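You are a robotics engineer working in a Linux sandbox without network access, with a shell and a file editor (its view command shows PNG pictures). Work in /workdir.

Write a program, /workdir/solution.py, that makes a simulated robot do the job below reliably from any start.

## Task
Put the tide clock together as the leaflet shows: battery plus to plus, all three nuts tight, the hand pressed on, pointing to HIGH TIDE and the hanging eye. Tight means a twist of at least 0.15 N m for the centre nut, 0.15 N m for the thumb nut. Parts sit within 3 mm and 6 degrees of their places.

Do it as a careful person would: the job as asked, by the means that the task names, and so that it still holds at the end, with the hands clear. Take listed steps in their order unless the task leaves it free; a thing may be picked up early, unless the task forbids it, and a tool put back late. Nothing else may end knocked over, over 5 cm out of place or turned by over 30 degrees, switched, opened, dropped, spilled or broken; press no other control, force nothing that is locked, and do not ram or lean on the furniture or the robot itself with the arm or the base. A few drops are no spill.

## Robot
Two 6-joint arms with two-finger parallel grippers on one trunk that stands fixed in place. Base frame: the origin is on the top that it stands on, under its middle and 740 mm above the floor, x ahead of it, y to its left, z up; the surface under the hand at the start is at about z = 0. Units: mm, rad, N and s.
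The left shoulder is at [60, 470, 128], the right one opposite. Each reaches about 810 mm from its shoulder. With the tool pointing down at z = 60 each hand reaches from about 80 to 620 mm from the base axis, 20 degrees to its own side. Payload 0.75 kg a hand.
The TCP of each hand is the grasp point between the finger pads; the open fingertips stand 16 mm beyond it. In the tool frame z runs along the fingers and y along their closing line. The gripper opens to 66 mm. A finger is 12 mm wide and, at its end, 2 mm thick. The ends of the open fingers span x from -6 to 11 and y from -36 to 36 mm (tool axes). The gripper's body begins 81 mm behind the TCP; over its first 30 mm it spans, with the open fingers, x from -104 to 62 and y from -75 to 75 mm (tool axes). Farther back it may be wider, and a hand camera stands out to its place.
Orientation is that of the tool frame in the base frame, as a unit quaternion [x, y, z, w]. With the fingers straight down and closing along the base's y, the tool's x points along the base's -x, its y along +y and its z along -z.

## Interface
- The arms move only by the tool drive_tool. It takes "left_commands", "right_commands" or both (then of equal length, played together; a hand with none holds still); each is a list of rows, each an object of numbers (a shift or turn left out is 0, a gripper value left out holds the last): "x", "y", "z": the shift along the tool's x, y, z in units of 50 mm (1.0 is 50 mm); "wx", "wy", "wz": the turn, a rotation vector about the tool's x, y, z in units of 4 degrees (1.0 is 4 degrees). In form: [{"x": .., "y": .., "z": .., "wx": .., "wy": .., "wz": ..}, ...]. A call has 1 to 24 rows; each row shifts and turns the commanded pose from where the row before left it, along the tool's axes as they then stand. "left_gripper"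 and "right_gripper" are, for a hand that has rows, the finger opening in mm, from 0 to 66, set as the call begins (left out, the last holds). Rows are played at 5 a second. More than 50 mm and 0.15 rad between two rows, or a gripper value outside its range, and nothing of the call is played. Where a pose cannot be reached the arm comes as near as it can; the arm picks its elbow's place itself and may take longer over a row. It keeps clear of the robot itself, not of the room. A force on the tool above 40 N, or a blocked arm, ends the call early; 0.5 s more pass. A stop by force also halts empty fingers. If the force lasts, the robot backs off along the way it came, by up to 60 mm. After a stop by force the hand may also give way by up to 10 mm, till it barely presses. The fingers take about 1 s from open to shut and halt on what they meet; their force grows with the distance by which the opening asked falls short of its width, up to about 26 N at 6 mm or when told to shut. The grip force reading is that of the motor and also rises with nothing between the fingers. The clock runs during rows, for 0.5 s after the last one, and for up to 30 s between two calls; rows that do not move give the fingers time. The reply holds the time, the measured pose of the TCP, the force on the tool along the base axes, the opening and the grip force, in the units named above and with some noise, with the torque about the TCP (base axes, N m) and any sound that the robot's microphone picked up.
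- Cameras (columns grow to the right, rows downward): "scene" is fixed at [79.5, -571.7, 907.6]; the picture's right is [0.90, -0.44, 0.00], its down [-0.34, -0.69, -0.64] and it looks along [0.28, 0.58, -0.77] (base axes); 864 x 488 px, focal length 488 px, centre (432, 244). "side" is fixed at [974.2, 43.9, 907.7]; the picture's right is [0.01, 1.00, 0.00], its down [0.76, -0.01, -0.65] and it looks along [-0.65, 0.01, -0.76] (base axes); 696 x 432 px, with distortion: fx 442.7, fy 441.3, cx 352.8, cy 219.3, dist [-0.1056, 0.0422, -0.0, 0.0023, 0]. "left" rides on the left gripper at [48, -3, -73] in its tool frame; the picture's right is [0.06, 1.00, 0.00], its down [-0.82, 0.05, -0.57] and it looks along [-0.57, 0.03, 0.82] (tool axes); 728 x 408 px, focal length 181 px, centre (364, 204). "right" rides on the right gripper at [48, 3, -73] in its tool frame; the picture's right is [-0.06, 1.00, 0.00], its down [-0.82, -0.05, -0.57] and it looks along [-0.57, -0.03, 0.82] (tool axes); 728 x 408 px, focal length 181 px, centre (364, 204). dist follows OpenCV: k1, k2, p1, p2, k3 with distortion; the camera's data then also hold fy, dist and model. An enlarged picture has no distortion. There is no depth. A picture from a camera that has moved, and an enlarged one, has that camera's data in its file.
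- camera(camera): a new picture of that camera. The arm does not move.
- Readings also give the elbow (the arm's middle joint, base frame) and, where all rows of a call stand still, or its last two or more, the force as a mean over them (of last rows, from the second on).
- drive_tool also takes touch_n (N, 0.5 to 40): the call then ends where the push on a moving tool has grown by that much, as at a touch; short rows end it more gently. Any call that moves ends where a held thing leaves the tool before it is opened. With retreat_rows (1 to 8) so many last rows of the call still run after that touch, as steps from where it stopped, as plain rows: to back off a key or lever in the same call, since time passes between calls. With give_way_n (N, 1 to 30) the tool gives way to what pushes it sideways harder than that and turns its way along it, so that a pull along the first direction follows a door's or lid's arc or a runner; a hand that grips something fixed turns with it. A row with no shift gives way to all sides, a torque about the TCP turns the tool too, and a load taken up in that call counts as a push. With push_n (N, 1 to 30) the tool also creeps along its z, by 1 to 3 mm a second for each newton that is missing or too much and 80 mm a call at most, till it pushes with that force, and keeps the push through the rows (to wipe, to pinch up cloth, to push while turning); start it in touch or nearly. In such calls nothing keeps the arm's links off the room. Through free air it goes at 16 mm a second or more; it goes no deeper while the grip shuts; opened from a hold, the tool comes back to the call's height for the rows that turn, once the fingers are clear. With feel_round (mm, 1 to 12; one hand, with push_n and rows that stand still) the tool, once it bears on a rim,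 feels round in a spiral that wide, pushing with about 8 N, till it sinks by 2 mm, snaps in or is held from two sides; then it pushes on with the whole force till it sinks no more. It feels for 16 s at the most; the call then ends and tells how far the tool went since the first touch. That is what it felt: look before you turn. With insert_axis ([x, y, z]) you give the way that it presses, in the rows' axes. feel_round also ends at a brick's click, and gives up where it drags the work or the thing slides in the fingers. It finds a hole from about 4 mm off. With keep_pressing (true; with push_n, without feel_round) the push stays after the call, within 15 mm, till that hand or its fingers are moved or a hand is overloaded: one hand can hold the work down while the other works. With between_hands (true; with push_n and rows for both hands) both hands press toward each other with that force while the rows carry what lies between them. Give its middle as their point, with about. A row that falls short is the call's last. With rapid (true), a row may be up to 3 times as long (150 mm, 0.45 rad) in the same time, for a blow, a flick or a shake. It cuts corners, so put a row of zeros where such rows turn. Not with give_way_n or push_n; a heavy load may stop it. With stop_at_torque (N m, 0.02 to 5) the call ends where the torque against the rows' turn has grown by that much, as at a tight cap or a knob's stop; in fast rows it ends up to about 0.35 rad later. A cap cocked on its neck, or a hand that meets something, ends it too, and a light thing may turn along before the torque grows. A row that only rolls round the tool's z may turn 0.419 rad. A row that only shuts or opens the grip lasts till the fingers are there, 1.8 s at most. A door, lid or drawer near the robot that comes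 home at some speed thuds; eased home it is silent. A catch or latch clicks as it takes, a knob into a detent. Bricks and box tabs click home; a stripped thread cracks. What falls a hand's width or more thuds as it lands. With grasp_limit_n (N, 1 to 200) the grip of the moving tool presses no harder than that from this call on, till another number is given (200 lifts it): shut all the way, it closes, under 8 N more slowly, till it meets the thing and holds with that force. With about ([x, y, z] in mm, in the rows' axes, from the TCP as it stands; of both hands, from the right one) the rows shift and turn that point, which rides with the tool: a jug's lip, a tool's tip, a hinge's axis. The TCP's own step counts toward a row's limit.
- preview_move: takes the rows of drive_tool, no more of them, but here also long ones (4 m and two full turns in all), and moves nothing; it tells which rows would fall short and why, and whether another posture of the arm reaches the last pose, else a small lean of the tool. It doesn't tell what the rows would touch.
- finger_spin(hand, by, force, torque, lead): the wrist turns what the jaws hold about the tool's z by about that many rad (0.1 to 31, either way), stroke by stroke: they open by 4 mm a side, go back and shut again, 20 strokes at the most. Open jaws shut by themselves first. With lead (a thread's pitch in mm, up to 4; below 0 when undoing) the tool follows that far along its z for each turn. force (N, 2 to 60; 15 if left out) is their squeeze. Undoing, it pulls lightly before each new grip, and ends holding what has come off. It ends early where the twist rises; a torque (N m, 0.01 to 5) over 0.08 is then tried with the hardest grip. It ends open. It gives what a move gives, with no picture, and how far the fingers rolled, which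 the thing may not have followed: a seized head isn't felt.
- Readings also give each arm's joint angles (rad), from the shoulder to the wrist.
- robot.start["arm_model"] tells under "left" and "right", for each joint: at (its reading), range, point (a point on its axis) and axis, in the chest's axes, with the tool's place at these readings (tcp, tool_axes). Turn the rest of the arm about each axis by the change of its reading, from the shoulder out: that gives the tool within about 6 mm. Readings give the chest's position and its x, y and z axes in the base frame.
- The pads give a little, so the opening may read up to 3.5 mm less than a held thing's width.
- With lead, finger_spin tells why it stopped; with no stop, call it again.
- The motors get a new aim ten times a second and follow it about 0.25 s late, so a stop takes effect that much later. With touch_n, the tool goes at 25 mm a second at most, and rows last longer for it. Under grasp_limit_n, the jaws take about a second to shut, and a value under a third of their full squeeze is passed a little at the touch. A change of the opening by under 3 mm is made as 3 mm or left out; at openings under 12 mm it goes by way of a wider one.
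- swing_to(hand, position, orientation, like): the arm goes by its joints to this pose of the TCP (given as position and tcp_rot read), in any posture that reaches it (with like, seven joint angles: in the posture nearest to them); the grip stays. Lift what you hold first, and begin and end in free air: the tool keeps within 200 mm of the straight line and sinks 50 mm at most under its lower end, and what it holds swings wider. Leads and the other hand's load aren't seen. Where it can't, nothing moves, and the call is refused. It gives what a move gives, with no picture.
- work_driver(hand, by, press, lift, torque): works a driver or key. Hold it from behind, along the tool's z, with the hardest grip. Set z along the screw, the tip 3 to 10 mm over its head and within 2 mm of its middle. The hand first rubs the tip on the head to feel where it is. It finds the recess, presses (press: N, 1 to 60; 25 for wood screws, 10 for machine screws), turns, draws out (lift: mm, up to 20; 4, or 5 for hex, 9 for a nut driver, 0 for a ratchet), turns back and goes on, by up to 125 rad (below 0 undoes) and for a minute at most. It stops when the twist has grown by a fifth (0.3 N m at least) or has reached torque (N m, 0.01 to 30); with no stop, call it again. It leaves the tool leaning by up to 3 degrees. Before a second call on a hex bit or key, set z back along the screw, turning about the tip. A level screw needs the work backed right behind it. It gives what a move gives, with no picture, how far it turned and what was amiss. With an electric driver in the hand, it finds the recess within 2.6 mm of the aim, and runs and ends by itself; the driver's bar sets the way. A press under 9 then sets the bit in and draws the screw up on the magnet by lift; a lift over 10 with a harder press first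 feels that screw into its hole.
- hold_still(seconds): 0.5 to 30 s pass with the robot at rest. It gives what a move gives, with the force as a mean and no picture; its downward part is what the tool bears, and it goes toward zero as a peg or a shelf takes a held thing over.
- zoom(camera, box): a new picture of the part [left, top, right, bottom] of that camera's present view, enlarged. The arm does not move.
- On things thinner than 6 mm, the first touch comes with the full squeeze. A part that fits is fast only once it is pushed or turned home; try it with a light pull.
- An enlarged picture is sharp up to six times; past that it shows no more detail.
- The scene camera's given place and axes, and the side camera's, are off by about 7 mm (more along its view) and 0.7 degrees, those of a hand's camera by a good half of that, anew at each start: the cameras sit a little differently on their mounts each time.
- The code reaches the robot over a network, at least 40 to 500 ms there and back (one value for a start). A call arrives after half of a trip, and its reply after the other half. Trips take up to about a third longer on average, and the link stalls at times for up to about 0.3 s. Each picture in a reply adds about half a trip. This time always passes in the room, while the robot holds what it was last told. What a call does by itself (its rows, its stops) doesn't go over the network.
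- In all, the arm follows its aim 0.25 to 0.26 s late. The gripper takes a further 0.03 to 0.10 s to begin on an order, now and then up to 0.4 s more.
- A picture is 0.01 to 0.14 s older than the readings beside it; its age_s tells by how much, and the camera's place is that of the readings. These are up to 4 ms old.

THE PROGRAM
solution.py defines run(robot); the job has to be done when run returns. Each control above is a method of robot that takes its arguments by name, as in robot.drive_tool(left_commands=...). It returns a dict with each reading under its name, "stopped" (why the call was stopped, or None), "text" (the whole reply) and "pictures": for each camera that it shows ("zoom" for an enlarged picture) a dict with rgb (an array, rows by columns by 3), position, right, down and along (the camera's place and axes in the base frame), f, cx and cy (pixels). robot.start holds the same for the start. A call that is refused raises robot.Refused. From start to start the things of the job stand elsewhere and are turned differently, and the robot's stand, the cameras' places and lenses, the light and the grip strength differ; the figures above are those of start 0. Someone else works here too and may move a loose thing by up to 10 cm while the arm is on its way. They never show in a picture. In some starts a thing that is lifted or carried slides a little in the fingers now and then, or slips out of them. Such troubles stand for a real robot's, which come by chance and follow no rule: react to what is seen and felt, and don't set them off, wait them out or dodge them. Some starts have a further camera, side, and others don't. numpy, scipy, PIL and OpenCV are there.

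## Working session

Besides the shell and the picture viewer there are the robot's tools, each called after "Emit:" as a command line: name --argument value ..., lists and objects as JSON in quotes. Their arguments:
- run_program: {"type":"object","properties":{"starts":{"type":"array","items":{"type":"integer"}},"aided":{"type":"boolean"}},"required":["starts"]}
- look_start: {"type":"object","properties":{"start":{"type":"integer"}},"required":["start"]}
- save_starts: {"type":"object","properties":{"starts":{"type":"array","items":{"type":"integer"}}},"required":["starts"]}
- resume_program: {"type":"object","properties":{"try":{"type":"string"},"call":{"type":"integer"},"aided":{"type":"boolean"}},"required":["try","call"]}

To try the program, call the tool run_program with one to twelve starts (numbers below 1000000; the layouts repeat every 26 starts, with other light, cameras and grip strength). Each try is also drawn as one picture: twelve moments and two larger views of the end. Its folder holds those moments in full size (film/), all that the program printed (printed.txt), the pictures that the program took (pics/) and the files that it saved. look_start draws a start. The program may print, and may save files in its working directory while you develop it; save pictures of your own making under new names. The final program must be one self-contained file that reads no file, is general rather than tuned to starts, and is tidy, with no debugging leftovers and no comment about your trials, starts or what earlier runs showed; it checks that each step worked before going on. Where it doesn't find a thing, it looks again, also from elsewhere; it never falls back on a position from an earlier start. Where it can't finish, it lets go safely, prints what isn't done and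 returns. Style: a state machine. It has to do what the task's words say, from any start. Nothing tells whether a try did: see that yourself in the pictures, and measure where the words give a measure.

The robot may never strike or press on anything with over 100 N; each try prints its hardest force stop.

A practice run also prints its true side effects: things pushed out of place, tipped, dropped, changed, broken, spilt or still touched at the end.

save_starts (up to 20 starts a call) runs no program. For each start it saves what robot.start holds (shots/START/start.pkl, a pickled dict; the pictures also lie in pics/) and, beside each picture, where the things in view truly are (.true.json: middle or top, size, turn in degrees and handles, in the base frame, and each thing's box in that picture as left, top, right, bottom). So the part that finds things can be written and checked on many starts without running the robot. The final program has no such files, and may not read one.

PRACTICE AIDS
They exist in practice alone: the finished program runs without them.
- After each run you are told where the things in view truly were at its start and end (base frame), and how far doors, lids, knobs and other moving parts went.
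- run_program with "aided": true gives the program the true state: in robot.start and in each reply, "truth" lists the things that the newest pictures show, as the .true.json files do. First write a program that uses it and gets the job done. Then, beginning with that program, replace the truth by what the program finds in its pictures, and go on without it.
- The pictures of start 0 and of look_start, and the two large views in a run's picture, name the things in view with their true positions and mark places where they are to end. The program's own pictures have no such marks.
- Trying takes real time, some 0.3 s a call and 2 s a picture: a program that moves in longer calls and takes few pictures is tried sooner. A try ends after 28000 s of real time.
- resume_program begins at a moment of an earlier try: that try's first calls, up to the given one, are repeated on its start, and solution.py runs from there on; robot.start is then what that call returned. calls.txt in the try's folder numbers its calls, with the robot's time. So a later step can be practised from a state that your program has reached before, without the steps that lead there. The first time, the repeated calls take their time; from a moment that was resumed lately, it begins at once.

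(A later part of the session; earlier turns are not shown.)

```bash
cd /workdir; ls; wc -l src/*.py; cat src/a_geometry.py src/b_vision.py
```

```text
dev
lg.sh
lx.sh
mk.sh
pics
runs
shots
solution.py
src
start0
tmp
   160 src/a_geometry.py
   274 src/b_vision.py
   179 src/c_shapes.py
   188 src/d_parts.py
   205 src/d_search.py
   366 src/e_arm.py
    66 src/f_calib.py
   251 src/g_bench.py
   498 src/h_job.py
  2187 total
"""Put the tide clock together: battery, movement, dial, centre nut, hand, rim, two thumb nuts.

The hand cameras survey the table, and each arm is calibrated on the clock's back. Then
each part is found by fitting its model to pictures, picked up, watched in the fingers,
put on its seat, and checked there. The state machine is the class Job, at the end.

Units are mm, rad and N; a pose is a 4 x 4 matrix, in the base frame unless said otherwise.
"""

from collections import Counter
from contextlib import suppress
from enum import Enum, auto
from functools import lru_cache
from itertools import product
from operator import itemgetter

import cv2
import numpy as np
from scipy.optimize import least_squares
from scipy.spatial.transform import Rotation

# ---------------------------------------------------------------- geometry

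X, Y, Z = np.eye(3)
DEG = np.pi / 180
norm = np.linalg.norm


def unit(v):
    return v / norm(v, axis=-1, keepdims=True)


def ramp(x, a, b):
    return np.clip((x - a) / (b - a), 0, 1)


def wrap(angle, period=2 * np.pi):
    return (angle + period / 2) % period - period / 2


def turn(rotvec):
    return cv2.Rodrigues(np.array(rotvec, float))[0]


def rotvec(R):
    return Rotation.from_matrix(R[:3, :3]).as_rotvec()


def pose(R=np.eye(3), p=(0, 0, 0)):
    T = np.eye(4)
    T[:3, :3], T[:3, 3] = R[:3, :3], p
    return T


def shift(x=0, y=0, z=0):
    return pose(p=(x, y, z))


def spin(axis, angle):
    return pose(turn(axis * angle))


def inv(T):
    return pose(T[:3, :3].T, -T[:3, 3] @ T[:3, :3])


def apply(T, points):
    return np.asarray(points, float) @ T[:3, :3].T + T[:3, 3]


def nudge(T, step):
    """T shifted by step[:3] and turned by step[3:], in its own axes."""
    return T @ pose(turn(step[3:]), step[:3])


def between(A, B):
    """The step that nudges A into B."""
    D = inv(A) @ B
    return np.r_[D[:3, 3], rotvec(D)]


def yaw_of(T):
    return np.arctan2(T[1, 0] - T[0, 1], T[0, 0] + T[1, 1])


def tilt_of(T):
    return np.arccos(np.clip(T[2, 2], -1, 1))


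def upright(p, yaw=0.0):
    return pose(turn(Z * yaw), p)


def angles(count):
    return np.arange(count) * 2 * np.pi / count


def ring(radius, z, arc=(0, 360), count=16):
    a = np.linspace(*arc, count, endpoint=False) * DEG
    return np.c_[radius * np.cos(a), radius * np.sin(a), 0 * a + z]


def grid(xs, ys, zs):
    return np.array([(x, y, z) for x in xs for y in ys for z in zs], float)


# -------------------------------------------------------------- kinematics

SHOULDER = {"left": np.array([60.0, 470, 128]), "right": np.array([60.0, -470, 128])}
JOINT_SIGNS = {"left": np.array([-1, 1, 1, -1, 1, -1]), "right": np.ones(6)}
UPPER_ARM, FOREARM, HAND_LENGTH = np.array([59.55, 0, 300]), 300.0, 199.7
JOINT_AXES = (Z, Y, Y, Z, Y, Z)
LINKS = (0 * Z, UPPER_ARM, FOREARM * Z, 0 * Z, 0 * Z, HAND_LENGTH * Z)
JOINT_LOW = np.array([-3.0, -1.75, 0.33, -3.0, -1.78, -3.0])
JOINT_HIGH = np.array([3.0, 1.18, 3.0, 3.0, 2.15, 3.0])
JOINT_STIFFNESS = np.array([150, 400, 550, 70, 140, 22])      # N m per rad
DOWN = spin(Y, np.pi)


def link_frames(side, q):
    """The frame at the far end of each link; the last one is the tool's."""
    T, frames = pose(p=SHOULDER[side]), []
    for axis, link, angle in zip(JOINT_AXES, LINKS, q):
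        R = turn(axis * angle)
        T = T @ pose(R, R @ link)
        frames.append(T)
    return frames


def forward(side, q):
    return link_frames(side, q)[-1]


def inverse(side, T):
    """Elbow-up joint angles for a tool pose, or None if it is too far away."""
    wrist = T[:3, 3] - HAND_LENGTH * T[:3, 2] - SHOULDER[side]
    upper, reach = norm(UPPER_ARM), norm(wrist)
    cosine = (reach ** 2 - upper ** 2 - FOREARM ** 2) / (2 * upper * FOREARM)
    if abs(cosine) >= 1:
        return None
    bend, crank = np.arccos(cosine), np.arctan2(UPPER_ARM[0], UPPER_ARM[2])
    waist = np.arctan2(wrist[1], wrist[0])
    shoulder = (np.arctan2(norm(wrist[:2]), wrist[2]) - crank
                - np.arctan2(FOREARM * np.sin(bend), upper + FOREARM * cosine))
    elbow = bend + crank
    W = (turn(Z * waist) @ turn(Y * (shoulder + elbow))).T @ T[:3, :3]
    return np.array([waist, shoulder, elbow, np.arctan2(W[1, 2], W[0, 2]),
                     np.arccos(np.clip(W[2, 2], -1, 1)), np.arctan2(W[2, 1], -W[2, 0])])


def within_limits(q):
    return q is not None and bool(np.all(q > JOINT_LOW) and np.all(q < JOINT_HIGH))


def jacobian(side, q, point):
    """Speed of a point riding on the tool, and the tool's rate of turn, per joint."""
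    frames = link_frames(side, q)
    axes = np.array([T[:3, :3] @ axis for T, axis in zip(frames, JOINT_AXES)])
    pivots = np.array([SHOULDER[side]] + [T[:3, 3] for T in frames[:-1]])
    return np.c_[np.cross(axes, point - pivots), axes].T


# ------------------------------------------------------ fitting shapes to pictures

class Solid:
    """A convex body that hides edges: half spaces, a round wall, a bore."""

    def __init__(self, planes, centre=(0, 0), radius=None, bore=None):
        self.planes = np.array(planes, float)
        self.centre, self.radius, self.bore = np.array(centre, float), radius, bore

    def distance(self, points):
        d = (points @ self.planes[:, :3].T - self.planes[:, 3]).max(1)
        if self.radius:
            r = norm(points[:, :2] - self.centre, axis=1)
            d = np.maximum(d, np.maximum(r - self.radius, self.bore - r) if self.bore else r - self.radius)
        return d

    def _chord(self, start, way, radius):
        (x, y), (dx, dy) = (start[:, :2] - self.centre).T, way[:, :2].T
        a, b = dx * dx + dy * dy + 1e-12, x * dx + y * dy
        root = np.sqrt(np.maximum(b * b - a * (x * x + y * y - radius ** 2), 0))
        return (-b - root) / a, (-b + root) / a

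    def hides(self, points, eye, skin=0.08):
        way, normals = eye - points, self.planes[:, :3]
        room = self.planes[:, 3:] - skin - normals @ points.T
        rate = normals @ way.T
        t = room / np.where(np.abs(rate) < 1e-9, 1e-9, rate)
        enter = np.where(rate <= -1e-9, t, 0).max(0).clip(0)
        leave = np.where(rate > -1e-9, t, 1).min(0).clip(max=1)
        if self.radius:
            a, b = self._chord(points, way, self.radius - skin)
            enter, leave = np.maximum(enter, a), np.minimum(leave, b)
        hidden = leave > enter
        if self.bore:
            a, b = self._chord(points, way, self.bore + skin)
            hidden &= (enter < a) | (leave > b)
        return hidden


class Shape:
    """The edges of a part as sample points with tangents, its solids, and shapes mounted on it."""

    def __init__(self, spacing):
        self.spacing, self.solids, self.riders = spacing, [], []
        self.points, self.tangents = np.zeros((0, 3)), np.zeros((0, 3))
        self.flanks, self.traced = np.zeros((0, 4)), []

    def carry(self, riders):
        self.riders, self.traced = riders, []

    def _steps(self, length):
        n = max(2, int(length / self.spacing))
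        return (np.arange(n) + 0.5) / n

    def _add(self, points, tangents):
        self.points = np.r_[self.points, points]
        self.tangents = np.r_[self.tangents, tangents]

    def line(self, a, b):
        a, b = np.array(a, float), np.array(b, float)
        t = self._steps(norm(b - a))
        self._add(a + np.outer(t, b - a), np.tile(unit(b - a), (len(t), 1)))

    def outline(self, corners, z):
        for a, b in zip(corners, corners[1:]):
            self.line((*a, z), (*b, z))

    def rectangle(self, x0, x1, y0, y1, z):
        self.outline([(x0, y0), (x1, y0), (x1, y1), (x0, y1), (x0, y0)], z)

    def circle(self, radius, z, centre=(0, 0), arc=(0, 2 * np.pi)):
        a = arc[0] + (arc[1] - arc[0]) * self._steps(radius * (arc[1] - arc[0]))
        c, s = np.cos(a), np.sin(a)
        self._add(np.c_[centre[0] + radius * c, centre[1] + radius * s, 0 * a + z],
                  np.c_[-s, c, 0 * a])

    def flank(self, radius, z0, z1, centre=(0, 0)):
        """The two outlines of an upright cylinder, which follow the viewer."""
        z = z0 + (z1 - z0) * self._steps(z1 - z0)
        for r in (radius, -radius):
            self.flanks = np.r_[self.flanks, np.c_[np.tile(centre, (len(z), 1)), z, 0 * z + r]]

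    def cylinder(self, radius, z0, z1, centre=(0, 0), bore=None):
        self.solids.append(Solid([(0, 0, 1, z1), (0, 0, -1, -z0)], centre, radius, bore))

    def drum(self, radius, z0, z1, centre=(0, 0)):
        """A cylinder with all its edges."""
        self.cylinder(radius, z0, z1, centre)
        self.flank(radius, z0, z1, centre)
        for z in (z0, z1):
            self.circle(radius, z, centre)

    def box(self, x0, x1, y0, y1, z0, z1):
        self.solids.append(Solid(np.c_[np.r_[np.eye(3), -np.eye(3)], [x1, y1, z1, -x0, -y0, -z0]]))

    def prism(self, corners, z0, z1):
        """A plate with all its level edges; the corners go counter-clockwise."""
        corners = np.array([*corners, corners[0]], float)
        normals = unit(np.diff(corners, axis=0)[:, ::-1] * [1, -1])
        sides = [(*normal, 0, normal @ corner) for normal, corner in zip(normals, corners)]
        self.solids.append(Solid([(0, 0, 1, z1), (0, 0, -1, -z0), *sides]))
        for z in (z0, z1):
            self.outline(corners, z)

    def distance(self, points):
        return np.min([solid.distance(points) for solid in self.solids]
                      + [shape.distance(apply(inv(T), points)) for shape, T in self.riders], axis=0)

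    def hides(self, points, eye, skin=0.08, but=None):
        hidden = np.zeros(len(points), bool)
        for solid in self.solids:
            hidden |= solid.hides(points, eye, skin)
        for i, (shape, T) in enumerate(self.riders):
            if i != but:
                hidden |= shape.hides(apply(inv(T), points), apply(inv(T), eye), min(skin, -0.7))
        return hidden

    def seen_from(self, eye):
        """The points and tangents of the edges that an eye can see."""
        for earlier, edges in self.traced:
            if norm(eye - earlier) < 0.025 * norm(eye):
                return edges
        self.traced = [(eye, self._trace(eye))] + self.traced[:20]
        return self.traced[0][1]

    def _trace(self, eye):
        axis, r = self.flanks[:, :3], self.flanks[:, 3:]
        way = (eye - axis) * [1, 1, 0]
        sine = np.clip(r / (norm(way, axis=1, keepdims=True) + 1e-9), -1, 1)
        way = unit(way + 1e-9 * X)
        rims = axis + r * (way * sine + np.cross(Z, way) * np.sqrt(1 - sine ** 2))
        rims = rims[np.abs(sine[:, 0]) < 0.8]
        points = np.r_[self.points, rims]
        tangents = np.r_[self.tangents, np.tile(Z, (len(rims), 1))]
        shown = ~self.hides(points, eye)
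        points, tangents = points[shown], tangents[shown]
        for i, (shape, T) in enumerate(self.riders):
            edges, along = shape.seen_from(apply(inv(T), eye))
            shown = ~self.hides(apply(T, edges), eye, but=i)
            points, tangents = np.r_[points, apply(T, edges)[shown]], np.r_[tangents, along[shown] @ T[:3, :3].T]
        return points, tangents


class View:
    """A picture, the pose of its camera, and the things that stand in its way."""

    def __init__(self, picture):
        self.rgb = np.ascontiguousarray(picture["rgb"], np.uint8)
        axes = np.array([picture[k] for k in ("right", "down", "along")], float).T
        self.T = pose(Rotation.from_matrix(axes).as_matrix(), picture["position"])
        self.f = float(picture["f"])
        self.centre = np.array([picture["cx"], picture["cy"]], float) - 0.5
        self.size = np.array(self.rgb.shape[1::-1])
        self.smooth = cv2.GaussianBlur(self.rgb.astype(np.float32), (0, 0), 0.8)
        self.screens = []

    def project(self, points):
        c = apply(inv(self.T), points)
        return self.f * c[..., :2] / np.maximum(c[..., 2:], 1e-3) + self.centre

    def ray(self, pixels):
        d = (np.asarray(pixels, float) - self.centre) / self.f
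        return unit(d @ self.T[:3, :2].T + self.T[:3, 2])

    def on_level(self, pixels, z):
        d = self.ray(pixels)
        return self.T[:3, 3] + d * (z - self.T[2, 3]) / np.minimum(d[..., 2:], -1e-3)

    def shows(self, points, border=3):
        uv = self.project(points)
        shown = np.all((uv > border) & (uv < self.size - 1 - border), axis=1)
        for shape, T, margin in self.screens:
            local = inv(T)
            shown &= ~shape.hides(apply(local, points), apply(local, self.T[:3, 3]), -margin)
        return shown

    def sample(self, pixels):
        grid = np.asarray(pixels, np.float32)
        flat = cv2.remap(self.smooth, grid.reshape(len(grid), -1, 2), None, cv2.INTER_LINEAR,
                         borderMode=cv2.BORDER_REPLICATE)
        return flat.reshape(*grid.shape[:-1], 3)

    def edge_strength(self, pixels, normals, reach):
        """Contrast across the model's edge, at each pixel step along its normals."""
        along = normals[:, ::-1] * [1, -1]
        steps = np.arange(-reach - 2, reach + 3)[None, :, None, None]
        lanes = np.array([-1.5, 0, 1.5])[None, None, :, None]
        strip = self.sample(pixels[:, None, None] + steps * normals[:, None, None]
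                            + lanes * along[:, None, None])
        mean = strip.mean(2)
        across = norm(mean[:, 2:] - mean[:, :-2], axis=2) / 2
        askew = norm(strip[:, 1:-1, 2] - strip[:, 1:-1, 0], axis=2) / 3
        return across, askew


class Fit:
    """A fitted pose and how firmly the picture holds it.

    Of the model's edge points it tells how many were found, their share of all,
    and their `balance`, which is low if only those of one direction were found.
    """

    def __init__(self, T, information=np.zeros((6, 6)), count=0, share=0.0, balance=0.0):
        self.T, self.information, self.count, self.share, self.balance = T, information, count, share, balance


def spread(mm, degrees):
    """Information matrix of a pose known to so many mm and degrees, in its own axes."""
    return np.diag(np.r_[np.ones(3) * mm, np.ones(3) * degrees * DEG] ** -2.0)


def match_edges(view, shape, T, reach_mm):
    """For each visible model point, the picture's three best edges across it."""
    points, tangents = shape.seen_from(apply(inv(T), view.T[:3, 3]))
    shown = view.shows(apply(T, points))
    points, tangents = points[shown], tangents[shown]
    if len(points) < 8:
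        return None
    uv = view.project(apply(T, points))
    normals = unit(view.project(apply(T, points + 0.01 * tangents)) - uv + 1e-12)[:, ::-1] * [1, -1]
    scale = view.f / np.median(apply(inv(view.T) @ T, points)[:, 2])
    reach = int(np.clip(reach_mm * scale, 3, 60))
    strength, askew = view.edge_strength(uv, normals, reach)
    before, here, after = strength[:, :-2], strength[:, 1:-1], strength[:, 2:]
    peak = (here >= before) & (here > after) & (here > 1.2) & (askew[:, 1:-1] < 0.5 * here + 0.3)
    offsets = np.arange(-reach, reach + 1) + (before - after) / (2 * (before - 2 * here + after) - 1e-6)
    order = np.argsort(-here * peak, axis=1)[:, :3]
    power = np.take_along_axis(here * peak, order, 1)
    offsets = np.where(power > 0, np.take_along_axis(offsets, order, 1), 0)
    weights = np.sqrt(power / (power[:, :1] + 1e-6)) * power / (power + 3)
    return points, normals, (uv * normals).sum(1)[:, None] + offsets, weights, scale


def pixel_rates(view, T, points, normals):
    """How far each edge point moves across itself for a nudge of the part."""
    local = inv(view.T) @ T
    c = apply(local, points)
    g = np.c_[normals, -(normals * c[:, :2]).sum(1) / c[:, 2]] * view.f / c[:, 2:] @ local[:3, :3]
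    return np.c_[g, np.cross(points, g)]


def balance(normals, found):
    """How evenly the edges found in one picture cover all directions, from 0 to 1."""
    scatter = normals[found].T @ normals[found] / max(found.sum(), 1)
    expected = (normals.T @ normals + np.eye(2)) / len(normals)
    evenness = np.linalg.eigvals(np.linalg.solve(expected, scatter)).real.min()
    return ramp(evenness, 0.3, 0.8) * ramp(np.linalg.eigvalsh(scatter)[0], 0.03, 0.08)


def fit(views, shape, guess, prior, reach=3.0, expected=None):
    """Pull a shape onto the edges in the views, narrowing the search from `reach` mm."""
    T, expected = guess, guess if expected is None else expected
    for stage in np.geomspace(reach, 0.3, 2 + int(1.6 * np.log2(reach / 0.3))):
        matches = [(v, *m) for v in views if (m := match_edges(v, shape, T, stage))]
        if not matches:
            return Fit(guess)
        for _ in range(4):
            rates, misses, trust, hits = [], [], [], []
            for view, points, normals, places, weights, scale in matches:
                gaps = places - (view.project(apply(T, points)) * normals).sum(1)[:, None]
                width = max(0.4 * stage * scale, 0.7)
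                votes = weights / (1 + (gaps / width) ** 2) ** 2
                best = np.arange(len(gaps)), votes.argmax(1)
                rates.append(pixel_rates(view, T, points, normals))
                misses.append(gaps[best])
                trust.append(votes[best] / (2 * width) ** 2)
                hits.append((weights[best] > 0.15) & (np.abs(gaps[best]) < 1.5 * width))
            J, r, w, found = (np.concatenate(a) for a in (rates, misses, trust, hits))
            information = J.T @ (J * w[:, None])
            T = nudge(T, np.linalg.solve(information + prior, J.T @ (w * r) + prior @ between(T, expected)))
    return Fit(T, information, int(found.sum()), found.mean(),
               max(balance(match[2], hit) for match, hit in zip(matches, hits)))
```

```bash
cd /workdir; cat src/c_shapes.py src/d_parts.py
```

```text
# ------------------------------------------------------------------ shapes
# Each part's origin is under its middle (or its spindle); x points to the
# hanging eye once it is mounted. The battery's z runs to its plus end.

EYE_X, STUD_Y = 89.0, 69.0
STUD_TOP, POST_TOP, BACK_TOP, BOARD_TOP = 70.0, 48.0, 18.0, 8.0


def back_shape():
    s = Shape(3)
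    s.circle(80, BACK_TOP)
    s.cylinder(80, 0, BACK_TOP)
    s.spacing = 1.5
    s.circle(11, 7, (EYE_X, 0), (-2, 2))
    s.cylinder(11, 0, 7, (EYE_X, 0))
    for half in (22.4, 25.4):
        for z in (BACK_TOP, 23):
            s.rectangle(9 - half, 9 + half, -half, half, z)
    s.box(-35, -23, -25.4, 25.4, 0, 22)
    for way in (1, -1):
        wall, clip, contact = (sorted(way * np.array(span)) for span in ((22.4, 25.4), (15, 21), (25.4, 28.6)))
        s.box(9 + wall[0], 9 + wall[1], -25.4, 25.4, 0, 23)
        s.box(-16.4, 34.4, *wall, 0, 23)
        post = (0, way * STUD_Y)
        s.drum(6, BACK_TOP, POST_TOP, post)
        s.flank(2.9, POST_TOP, STUD_TOP - 2, post)
        s.cylinder(2.9, 0, STUD_TOP - 1, post)
        s.circle(1.95, STUD_TOP, post)
        for z in (BACK_TOP, 22):
            s.line((-29 + way * 6, -14, z), (-29 + way * 6, 14, z))
        for x in (-39.3, -21.8):
            s.box(x, x + 3.1, *clip, 0, 29.2)
            for y in clip:
                s.line((x, y, 29.2), (x + 3.1, y, 29.2))
        for z in (BACK_TOP, 29.2):
            s.line((-39.3, clip[0], z), (-39.3, clip[1], z))
        s.box(-35, -23, *contact, 0, 30.8)
        for y, z in ((28.6, BACK_TOP), (28.6, 30.8), (25.4, 22)):
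            s.line((-35, way * y, z), (-23, way * y, z))
    return s


def battery_shape():
    s = Shape(1)
    s.drum(7, -25, 25)
    s.circle(7, 11.45)
    return s


def movement_shape():
    s = Shape(1.5)
    corners = [(-13, -22), (31, -22), (31, 22), (-13, 22)]
    s.prism(corners, 0, 19.5)
    for corner in corners:
        s.line((*corner, 0), (*corner, 19.5))
    s.spacing = 0.8
    for radius, z0, z1, ridge in ((3.76, 24.5, 38, 30), (2.78, 39.5, 43, 43), (1.6, 43, 49, 49)):
        s.flank(radius, z0, z1)
        s.cylinder(radius, 0, z1)
        s.circle(radius, ridge)
    return s


def dial_shape():
    s = Shape(3)
    for radius in (49, 45.75, 32.2):
        s.circle(radius, 3.2)
    s.cylinder(49, 0, 3.2)
    s.spacing = 0.8
    s.drum(10.5, 3.2, 11)
    s.circle(4.25, 11)
    s.outline([(45.7, 6.8), (32.1, 0), (45.7, -6.8), (45.7, 6.8)], 3.2)
    return s


def nut_shape(radius, height, bore):
    """A knurled drum with a conical, countersunk underside."""
    s, foot, waist = Shape(0.8), bore + 1.2, 3
    slope = waist / (radius - foot)
    s.circle(radius, height)
    s.cylinder(radius - 0.2, waist, height)
    s.solids.append(Solid([(0, 0, 1, waist), *((*normal, slope * foot) for normal in ring(slope, -1, count=8))],
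                          radius=radius - 0.2, bore=foot))
    s.spacing = 0.45
    for r, z in ((bore, height), (bore, 1.2), (foot, 0)):
        s.circle(r, z)
    s.spacing = 1.8
    s.flank(radius - 0.1, waist, height)
    s.circle(radius + 0.25, waist)
    return s


def hand_shape():
    s = Shape(0.8)
    s.drum(7, 0, 9.8)
    s.prism([(6, -3.87), (39.9, -0.66), (39.9, 0.66), (6, 3.87)], 0.3, 1.75)
    s.prism([(-15.95, -4.92), (-6, -3.17), (-6, 3.17), (-15.95, 4.92)], 0.3, 1.75)
    return s


def rim_shape():
    s = Shape(3)
    for radius, z in ((50.9, 38), (50.9, 0.8), (54, 0.8)):
        s.circle(radius, z)
    s.cylinder(54, 0.8, 38, bore=50.9)
    s.cylinder(54.6, 37, 38, bore=50.9)
    for way in (1, -1):
        angle, ear = way * np.pi / 2, (0, way * STUD_Y)
        s.spacing = 3
        s.circle(54.6, 38, arc=(angle + 0.2, angle + np.pi - 0.2))
        s.spacing = 1
        s.circle(3.4, 38, ear)
        s.cylinder(10.05, 30.3, 38, ear, 3.4)
        s.box(-8.85, 8.85, *sorted((way * 52, way * 64)), 30.3, 38)
        for z in (30.3, 38):
            s.circle(10.05, z, ear, (angle - 2.1, angle + 2.1))
            for x in (-8.85, 8.85):
                s.line((x, way * 55, z), (x, way * 62, z))
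    return s


def finger_shape(opening):
    """Both fingers in the tool's frame: wedges that widen from their tips."""
    s = Shape(0.7)
    for way in (1, -1):
        y = opening / 2
        s.line((8.55, way * y, 16), (-1.7, way * y, 16))
        s.line((-1.7, way * y, 16), (-6.47, way * (y + 0.33), -9))
        s.line((8.55, way * (y + 1), 16), (13.7, way * (y + 11.5), -9))
        s.solids.append(Solid([(0, 0, 1, 16), (0, -way, 0, -y), (0, way, 0.42, y + 7.7),
                               (1, 0, 0.21, 11.9), (-1, 0, 0.19, 4.7)]))
        s.box(-15, 40, *sorted((way * (y + 6), way * (y + 35))), -90, -52)
    s.box(-104, 20, -75, 75, -120, -70)
    return s


def leaflet_shape():
    """The leaning sheet and the room behind it, from the middle of its lower edge."""
    s = Shape(8)
    s.line((0, -210, 0), (0, 210, 0))
    s.spacing = 1
    for y in (-210, 210):
        s.line((0, y, 0), (12, y, 20))
    s.solids.append(Solid([(-0.866, 0, 0.5, 0), (1, 0, 0, 175), (0, 1, 0, 210), (0, -1, 0, 210), (0, 0, 1, 265)]))
    return s


def board_shape():
    s = Shape(8)
    s.box(-130, 130, -135, 135, -10, BOARD_TOP)
    for border in (0, 8):
        s.rectangle(border - 130, 130 - border, border - 135, 135 - border, BOARD_TOP)
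    return s


def stand_shape():
    """The robot's pole and the feet of its arms."""
    s = Shape(8)
    s.cylinder(24, 0, 1000)
    s.cylinder(46, 0, 55)
    for shoulder in SHOULDER.values():
        s.cylinder(105, 0, 15, shoulder[:2])
        s.cylinder(78, 0, 190, shoulder[:2])
    return s


@lru_cache
def gripper_points(opening):
    """Points on the gripper's hull in the tool's frame, and the room each should keep."""
    points = [(x, way * (opening / 2 + y), 16 - up)
              for up in (0, 4, 8, 14, 20, 28, 36, 46, 58, 72, 86) for way in (1, -1)
              for x in np.linspace(-6 - 0.15 * up, 9 + 0.21 * up + max(up - 58, 0) / 2, 4)
              for y in np.linspace(0, 2 + 0.42 * up, 2 + up // 25)]
    points += [(x, y, z) for x in np.linspace(-104, 62, 7) for y in np.linspace(-75, 75, 7)
               for z in (-81, -140) if z == -81 or abs(y) == 75 or x in (-104, 62)]
    points = np.array(points)
    return points, np.minimum(0.1 * (16 - points[:, 2]), 10)


# ------------------------------------------------------------------- parts

def pointing_down(p, yaw=0.0, lean=0.0):
    """A tool pose; the camera looks along `yaw`, and `lean` raises the fingers that way."""
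    return upright(p, yaw) @ DOWN @ spin(Y, -lean)


class Thing:
    """Something on the table. Its pose T is None while it is unknown or in a hand."""

    def __init__(self, name, shape, extent, T=None):
        self.name, self.shape, self.extent, self.T = name, shape, extent, T


class Grasp:
    """The tool's pose in the part's frame, and the width that the fingers close on."""

    def __init__(self, T, width, lean=0.0):
        self.T, self.width, self.lean, self.cost = T, width, lean, 5 * abs(lean)


def pinch(point, yaw, lean, width, rest=np.eye(4), ahead=2.0):
    """The grasp with the fingertips at a point of the part, `ahead` mm off the wrist's axis."""
    tips = pointing_down(np.add(point, 5 * abs(np.sin(lean)) * Z), yaw, lean)
    return Grasp(rest @ tips @ shift(-ahead, 0, -16), width, lean)


class Part(Thing):
    """A thing that can be recognised: by its edges, and by patches of colour.

    `face` is the middle of the side seen from above, `level` its usual height over the
    table. `attitudes` are the usual ways for it to lie, `tumbles` those after a fall; then
    it is turned back by one of its `holds`: a point, the axis to pinch along, and the width.
    On the way to one of its `seats` it is steered by its `guides`: so many mm over the
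    seat it has its `entry`, is stuck if still above its `perch`, and meets its `thread`.
    A part that has to be pressed home takes the push on its `crown`.
    """

    def __init__(self, name, shape, extent, face, level, attitudes, patches, grasps=(), seats=(), entry=0.0,
                 guides=ring(1, 0, count=2), perch=3.8, crown=None, pitch=0.0, thread=0.0,
                 core=(0, 0, 0), tumbles=(), holds=()):
        super().__init__(name, shape, extent)
        self.face, self.core, self.level, self.flat = np.array(face, float), np.array(core, float), level, attitudes[0]
        self.patches, self.grasps, self.seats, self.entry, self.guides = patches, grasps, seats, entry, guides
        self.perch, self.crown, self.pitch, self.thread, self.is_nut = perch, crown, pitch, thread, pitch > 0
        self.holds, self.guises = holds, [[attitude @ shift(*-self.face) for attitude in attitudes]]
        if tumbles:
            poses = [tumble @ shift(*-self.core) for tumble in tumbles]
            self.guises.append([shift(z=BOARD_TOP / 2 - level - self.lowest(T)) @ T for T in poses])
        self.as_taken = self.in_hand = self.seat = None
        self.fast = self.mounted = False
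        self.failed_grasps, self.failed_twists = [], 0

    @property
    def spot(self):
        return apply(self.T, self.face)

    @property
    def width(self):
        """Where it is held for mounting."""
        return self.grasps[0].width

    def fallen(self, T):
        return len(self.guises) > 1 and tilt_of(T) > 65 * DEG

    def patches_at(self, T):
        """Of a fallen part, only the colour of its core counts."""
        core = self.core + grid(*[(-3, 3)] * 3)
        return [(name, core) for name, _ in self.patches[:2]] if self.fallen(T) else self.patches

    def lowest(self, T):
        return apply(T, self.shape.points)[:, 2].min()

    def lying(self, spot, yaw, attitude=None):
        """The part's pose when it touches the ground at a spot; flat, unless told otherwise."""
        T = (self.flat if attitude is None else attitude) @ shift(*-self.face)
        return upright(spot - min(self.lowest(T), T[2, 3]) * Z, yaw) @ T

    def at_rest(self, T):
        """A fitted pose cleared of its noise: the roll of a lying cylinder, a slight tilt."""
        flat = self.flat
        if abs(flat[2, 2]) < 0.5:
            T = max((T @ spin(Z, a) for a in angles(180)), key=lambda U: (U @ inv(flat))[2, 2])
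        if tilt_of(T @ inv(flat)) > 5 * DEG:
            return T
        return upright(apply(T, self.face), yaw_of(T @ inv(flat))) @ flat @ shift(*-self.face)


LEANS = np.radians([0, 10, -10, 20, -20, 32, -32])
FLAT = [spin(Z, a) for a in angles(36)]
MOVEMENT_TOP = BACK_TOP + 20
PIN_TOP = BACK_TOP + 50


def tipped(count, *turns):
    """Attitudes tipped about these axes by so many degrees, each facing `count` ways."""
    return [spin(Z, a) @ spin(axis, degrees * DEG) for axis, degrees in turns for a in angles(count)]


def make_board():
    def border(out):
        return np.r_[grid([-130 - out, 130 + out], range(-120, 121, 40), [BOARD_TOP]),
                     grid(range(-120, 121, 40), [-135 - out, 135 + out], [BOARD_TOP])]

    return Part("board", board_shape(), 190, (0, 0, BOARD_TOP), BOARD_TOP, [spin(Z, a) for a in angles(120)[:60]],
                [("-table", border(-14)), ("table", border(9))])


def make_leaflet():
    along = range(-195, 196, 30)
    return Part("leaflet", leaflet_shape(), 380, (0, 0, 0), 0, [spin(Z, a * DEG) for a in range(-30, 31, 2)],
                [("-table", grid([12, 30], along, [0])), ("table", grid([-8], along, [0])),
                 *(("table", grid([0, 10, 20], [y], [0])) for y in (-236, 236))])


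def make_back():
    return Part("back", back_shape(), 105, (0, 0, BACK_TOP), BACK_TOP, FLAT,
                [("wood", ring(73, BACK_TOP)), ("-wood", ring(98, BACK_TOP)), ("-table", ring(8, 7) + EYE_X * X)])


def make_battery():
    rest = spin(Y, -np.pi / 2)
    return Part("battery", battery_shape(), 27, (0, 0, 0), 12, [T @ inv(rest) for T in FLAT],
                [("blue", grid([0], [-3, 3], range(-21, 8, 7))), ("red", grid([0], [-3, 3], [16, 21]))],
                [pinch((x, 0, -4), yaw, lean, 14, rest) for x in (0, -18, 18) for yaw in angles(2) for lean in LEANS]
                + [pinch((0, 0, -4), yaw + np.pi / 2, lean, 51, rest) for yaw in angles(2) for lean in 1.3 * LEANS[1:]],
                [upright((-29, 0, 29), -np.pi / 2) @ inv(rest)], 10, grid([0], [0], [-18, 18]), perch=8.5, crown=7)


def make_movement():
    return Part("movement", movement_shape(), 52, (9, 0, 19.5), 25, FLAT,
                [*((name, grid([-8, 9, 26], [-17, 17], [19.5])) for name in ("dark", "-wood")),
                 *(("grey", ring(18.5, 19.5, (a, a + 90), 4) + 9 * X) for a in range(0, 360, 90)),
                 ("warm", ring(2.5, 33, count=8))],
                [pinch((9, 0, 9.5), yaw, lean, 44) for yaw in angles(4) for lean in LEANS],
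                [shift(z=BACK_TOP)], 5, ring(22, 0, count=4) + 9 * X, core=(9, 0, 10),
                tumbles=tipped(24, (X, 90), (X, -90), (Y, 90), (Y, -90), (Y, 135)),
                holds=[((9, 0, 10), axis, 44) for axis in (X, Y)])


def make_dial():
    return Part("dial", dial_shape(), 51, (0, 0, 3.2), 21, FLAT,
                [("blue", np.r_[ring(36, 3.2, (20, 85), 6), ring(36, 3.2, (-20, -85), 6)]),
                 ("warm", ring(36, 3.2, (100, 270))), ("light", ring(17, 3.2)), ("red", grid([40, 43], [0], [3.2]))],
                [pinch((0, 0, 5), yaw + np.pi / 8, lean, 19.8) for yaw in angles(8) for lean in LEANS],
                [shift(z=MOVEMENT_TOP)], PIN_TOP - MOVEMENT_TOP)


def make_nut(name, radius, height, bore, tint, place, tip, pitch):
    return Part(name, nut_shape(radius, height, bore), 19, (0, 0, height), height + 4,
                [np.eye(4)] + tipped(8, (Y, 24), (Y, 45)),
                [(tint, ring(8, height)), ("-table", ring(8, height))],
                [pinch((0, 0, 3.5), yaw, lean, 2 * radius, ahead=1) for yaw in angles(24) for lean in LEANS],
                [upright(place, a) for a in angles(24)], tip - place[2], perch=12.8, pitch=pitch, thread=6.7,
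                core=(0, 0, height / 2 + 0.5), tumbles=[DOWN] + tipped(36, (Y, 90)) + tipped(8, (Y, 145)),
                holds=[((0, 0, height / 2 + 0.5), axis, 2 * radius) for axis in ring(1, 0, (0, 180), 4)])


def make_hand():
    return Part("hand", hand_shape(), 41, (0, 0, 1.8), 7, [spin(Z, a) for a in angles(48)],
                [("red", grid([-13, 12, 17, 22, 27], [0], [1.8])), ("red", ring(3, 5, count=6)),
                 ("-red", grid([17, 22, 27], [-7, 7], [1.8])), ("-blue", ring(13, 1.8))],
                [pinch((0, 0, 2.5), yaw, lean, 14) for yaw in angles(2) for lean in LEANS],
                [shift(z=61)], PIN_TOP - 61, perch=5.5, crown=11,
                core=(0, 0, 6), tumbles=tipped(36, (X, 180), (X, 90), (X, -90)),
                holds=[((0, 0, 9.5), X, 14), ((12, 0, 1), X, 56)])


def make_rim():
    walls = [a + half for a in np.radians([0, 25, -25, 50, -50]) for half in angles(2)]
    return Part("rim", rim_shape(), 88, (0, 0, 38), 45, FLAT[:18],
                [("brass", ring(52.7, 38, count=24)), ("warm", grid([-6, 6], [-72, -62, 62, 72], [38])),
                 ("-brass", ring(15, 38))],
                [pinch((52.7 * np.cos(a), 52.7 * np.sin(a), 26), a + np.pi / 2 + half, lean, 3.5)
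                 for a in walls for half in angles(2) for lean in LEANS],
                [upright(BACK_TOP * Z, a) for a in angles(2)], STUD_TOP - POST_TOP,
                grid([0], [-STUD_Y, STUD_Y], [30]))


def make_parts():
    """The loose parts in the leaflet's order."""
    return [make_battery(), make_movement(), make_dial(),
            make_nut("centre nut", 10.95, 11, 4.33, "grey", (0, 0, MOVEMENT_TOP + 11), PIN_TOP, 1.25),
            make_hand(), make_rim(),
            *(make_nut("thumb nut", 11.47, 13, 3.32, "warm", (0, y, POST_TOP + 8), STUD_TOP, 1.0)
              for y in (-STUD_Y, STUD_Y))]
```

```bash
cd /workdir; cat src/d_search.py
```

```text
# ------------------------------------------------------- recognising things

TABLE_LOW, TABLE_HIGH = np.array([-30, -620]), np.array([700, 740])
LEDGES = (0, 18, 38)        # heights at which a dropped part may lie: the table, the back, the dial
CLEAR = 0.6                 # a fit of this merit leaves no doubt


def tint(name, rgb, level):
    """How well colours, from 0 to 1, answer to a name; `level` is the table's brightness."""
    if name[0] == "-":
        return 1 - tint(name[1:], rgb, level)
    r, g, b = np.moveaxis(np.log(rgb + 8), -1, 0)
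    red, yellow, light = r - g, g - b, rgb[..., 1] / level
    return {"table": lambda: ramp(yellow - red, 0.06, 0.13) * ramp(red, 0.06, 0.01) * ramp(light, 1.75, 1.5),
            "grey": lambda: ramp(abs(yellow - red), 0.2, 0.1) * ramp(abs(red + yellow - 0.1), 0.4, 0.25),
            "red": lambda: ramp(red - yellow, 0.15, 0.4),
            "blue": lambda: ramp(red + yellow, 0, -0.15),
            "warm": lambda: np.maximum(ramp(red + yellow, 0.22, 0.42) * ramp(yellow, 0.12, 0.24), ramp(r, 5.4, 5.5)),
            "brass": lambda: np.maximum(ramp(yellow - red, 0.15, 0.3) * ramp(yellow, 0.22, 0.35), ramp(g, 5.4, 5.5)),
            "wood": lambda: ramp(red, 0.17, 0.28) * ramp(abs(yellow - red), 0.3, 0.17),
            "dark": lambda: ramp(light, 1.05, 0.65),
            "light": lambda: ramp(light, 0.85, 1.15)}[name]()


def table_level(view):
    rgb = view.smooth[::6, ::6].reshape(-1, 3)
    green = rgb[tint("table", rgb, 255) > 0.5, 1]
    return np.median(np.r_[green[green > 50], np.full(100, 120.0)])


class TopView:
    """A view redrawn as seen from above, true to scale at one height. Rows run along x."""

    def __init__(self, view, level, cell, low=None, high=None):
        if low is None:
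            corners = view.on_level(grid([0, 1], [0, 1], [0])[:, :2] * view.size, level)[:, :2]
            low, high = (np.clip(c, TABLE_LOW, TABLE_HIGH) for c in (corners.min(0), corners.max(0)))
        self.bounds = low, high
        x, y = np.meshgrid(*(np.arange(a, b + cell, cell) for a, b in zip(low, high)), indexing="ij")
        self.points = np.dstack([x, y, 0 * x + level])
        pixels = view.project(self.points).astype(np.float32)
        blur = 0.4 * cell * view.f / max(view.T[2, 3] - level, 60)
        source = cv2.GaussianBlur(view.smooth, (0, 0), blur) if blur > 0.8 else view.smooth
        self.rgb = cv2.remap(source, pixels, None, cv2.INTER_LINEAR, borderMode=cv2.BORDER_REPLICATE)
        u, v = np.meshgrid(*(np.arange(0, n, 8) for n in view.size))
        clear = view.shows(view.on_level(np.c_[u.ravel(), v.ravel()], level), border=-1).reshape(u.shape)
        self.shown = cv2.remap(clear.astype(np.float32), pixels / 8, None, cv2.INTER_LINEAR) > 0.99

    def edges(self, directions=8):
        """For each direction across an edge, how clearly such an edge passes near each cell."""
        gx, gy = (cv2.Sobel(self.rgb, cv2.CV_32F, *order, scale=1 / 8) for order in ((0, 1), (1, 0)))
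        xx, yy, xy = ((a * b).sum(2) for a, b in ((gx, gx), (gy, gy), (gx, gy)))
        power = xx + yy + 1e-6
        clear = self.shown * power / (power + 12)
        return [cv2.dilate(clear * ramp(((xx - yy) * np.cos(a) + 2 * xy * np.sin(a)) / power, 0.55, 0.9),
                           np.ones((2, 2))) for a in angles(directions)]


class Canvas(TopView):
    """A top view split into layers, of edges and of a part's colours, to try the part's poses on."""

    def __init__(self, view, part, level, cell, *bounds):
        super().__init__(view, level, cell, *bounds)
        self.part, self.cell, self.eye, self.pad = part, cell, view.T[:3, 3], int(part.extent * 1.3 / cell) + 2
        self.middle, brightness = view.on_level(view.size / 2, level), table_level(view)
        layers = self.edges() + [np.where(self.shown, tint(name, self.rgb, brightness), 0.25)
                                 for name, _ in part.patches]
        self.layers = np.pad(np.array(layers, np.float32), [(0, 0)] + 2 * [(self.pad, self.pad)])

    def probes(self, T):
        """Groups of the part's points, each point after the number of the layer that should show it."""
        part, eye = self.part, self.eye - self.middle
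        points, tangents = part.shape.seen_from(apply(inv(T), eye))
        points, tangents = apply(T, points), tangents @ T[:3, :3].T
        near = np.flatnonzero(np.abs(points[:, 2]) < (60 if part.is_nut or part.fallen(T) else 6))
        some = near[np.linspace(0, len(near) - 1, 48).astype(int)]
        sight = eye - points[some]
        along = tangents[some] - sight * tangents[some, 2:] / sight[:, 2:]
        direction = np.round(np.arctan2(along[:, 0], -along[:, 1]) * 8 / np.pi) % 8
        return [np.c_[direction, points[some]],
                *(np.c_[np.full(len(p), 8 + i), apply(T, p)] for i, (_, p) in enumerate(part.patches_at(T)))]

    def scores(self, blocks, groups):
        """How well the probes match at each cell; the cells of a block share their perspective."""
        sight = self.eye - self.points[tuple(blocks[:, blocks.shape[1] // 2].T)][:, None]
        strides, score = np.array(self.layers.strides) // 4, 1
        for group in groups:
            p = group[:, 1:]
            seen = (p - (sight - p) * p[:, 2:] / (sight - p)[..., 2:])[..., :2]
            cells = np.round(seen / self.cell).clip(-self.pad, self.pad).astype(int) + self.pad
            offsets = group[:, 0].astype(int) * strides[0] + cells @ strides[1:]
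            score = score * (self.layers.take((blocks @ strides[1:])[..., None] + offsets[:, None]).mean(2) + 0.1)
        return score

    def blocks(self, centres, count, step):
        around = step * (np.argwhere(np.ones((count, count))) - count // 2)
        return np.clip(centres[:, None] + around, 0, np.array(self.shown.shape) - 1)

    def tiles(self, count, step):
        size = count * step
        return self.blocks(size * np.argwhere(self.shown[::size, ::size]), count, step)

    def promising(self, poses):
        """Blocks around the places that best match a blend of all the poses."""
        rng, tiles = np.random.default_rng(0), self.tiles(3, 2)
        blend = [rng.choice(np.concatenate(group), 64) for group in zip(*map(self.probes, poses))]
        rough = np.zeros(self.shown.shape, np.float32)
        rough[tuple(tiles.T)] = self.scores(tiles, blend).T
        peaks = np.argwhere((rough > 0) & (rough == cv2.dilate(rough, np.ones((9, 9)))))
        return self.blocks(peaks[np.argsort(-rough[tuple(peaks.T)])[:40]], 9, 1)


def likely_poses(views, part, count, guise=0, lift=0.0):
    """Where the part's outline and colours match best in all views at once: (score, [poses]) for each place."""
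    poses, level = part.guises[guise], part.level + lift
    cell = part.extent / 22 if guise and len(views) > 1 else max(1.25, part.extent / (25 if guise else 60))
    first = Canvas(views[0], part, level, cell)
    canvases = [first] + [Canvas(view, part, level, cell, *first.bounds) for view in views[1:]]
    blocks = first.tiles(9, 1) if first.shown.sum() < 12000 * len(views) else first.promising(poses)
    table = np.prod([[canvas.scores(blocks, canvas.probes(T)).ravel() for T in poses] for canvas in canvases], axis=0)
    places, found = blocks.reshape(-1, 2), []
    while len(found) < count and table.size and table.max() > 0:
        near = norm(places - places[table.max(0).argmax()], axis=1) < 8
        ranks = np.argsort(-table[:, near].max(1))[:5]
        spots = first.points[tuple(places[near][table[ranks][:, near].argmax(1)].T)]
        found.append((table.max(), [shift(*p) @ poses[i] for i, p in zip(ranks, spots)]))
        table[:, near] = 0
    return found


def colour_match(views, part, T):
    """How well the part's patches show their colours, from 0 to 1."""
    marks = []
    for name, patch in part.patches_at(T):
        points = apply(T, patch)
        seen = [tint(name, v.sample(v.project(points)), table_level(v))[v.shows(points)] for v in views]
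        marks.append((np.concatenate(seen).sum() + 0.25) / (sum(map(len, seen)) + 0.5))
    return np.prod(ramp(np.array(marks), -0.15, 0.6))


def jittered(T, mm, degrees, count=6):
    """T and some poses around it, for a fit to start from."""
    steps = np.random.default_rng(int(10 * mm)).normal(size=(count, 6)) * np.repeat([mm, degrees * DEG], 3)
    return [T] + [nudge(T, step) for step in steps]


def merit(views, part, found):
    """How well edges and colours bear a fit out. Nuts mirror their surroundings: close up, edges decide."""
    if not found.count:
        return 0.0
    tested, colours = found.count / found.share, colour_match(views, part, found.T)
    edges = found.count / (tested + 15) * (found.balance if part.grasps else 1)
    if len(views) == 1:
        return edges * colours
    facing = sum(len(part.shape.seen_from(apply(inv(found.T), view.T[:3, 3]))[0]) for view in views)
    plausible = ramp(tested / min(facing, 600), 0.2, 0.5) * ramp(part.lowest(found.T), -7, -3)
    return plausible * edges * (0.9 + 0.1 * colours if part.is_nut else colours)


def best_fit(views, part, guesses, prior=spread(8, 12)):
    """The merit of the best fit from any of the guesses, and its pose."""
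    fits = [fit(views, part.shape, guess, prior, max(4, part.extent / 12)) for guess in guesses]
    return max(((merit(views, part, found), found.T) for found in fits), key=itemgetter(0))


def close_fit(views, part, guess, lifts=(0,)):
    """The part in close views: as it is thought to lie, or else anyhow at one of these heights."""
    def search(guesses, guise, lift):
        places = [place for step in (-4, 0, 4) for place in likely_poses(views, part, 2, guise, lift + step)]
        places.sort(key=itemgetter(0), reverse=True)
        mark, T = best_fit(views, part, guesses + [T for _, poses in places[:3] for T in poses] or [guess])
        for mm, degrees in ((2.5, 6), (1.2, 2)):
            mark, T = best_fit(views, part, jittered(T, mm, degrees))
        return mark, T

    fallen = int(part.fallen(guess))
    lift = part.lowest(guess) - BOARD_TOP / 2 if fallen else apply(guess, part.face)[2] - part.level
    best = search([guess], fallen, max(lift, 0))
    for lift, guise in product(lifts, range(len(part.guises))):
        if best[0] < CLEAR:
            best = max(best, search([], guise, lift), key=itemgetter(0))
    for mm in (4, 2, 1):
        if 0.25 < best[0] < CLEAR + 0.15:
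            best = max(best, best_fit(views, part, jittered(best[1], mm, 1.5 * mm, 8)), key=itemgetter(0))
    return best


def candidates(views, part, count=6, lifts=()):
    """Poses at which the views may show the part, the best first, with their marks.

    Given heights to look at, it is also looked for as it may lie after a fall.
    """
    found = []
    for lift, guise in product(lifts, range(len(part.guises))) if lifts else [(0, 0)]:
        places = [(*place, view) for view in views for place in likely_poses([view], part, 4, guise, lift)]
        places.sort(key=itemgetter(0), reverse=True)
        for score, poses, view in places[:count]:
            if score > 0.3 * places[0][0]:
                mark, T = best_fit([view], part, poses, spread(4, 8))
                found.append((mark * score ** 0.25, T))
    found.sort(key=itemgetter(0), reverse=True)
    return [(mark, T) for i, (mark, T) in enumerate(found)
            if all(norm((apply(T, part.face) - apply(U, part.face))[:2]) > 16 for _, U in found[:i])]
```

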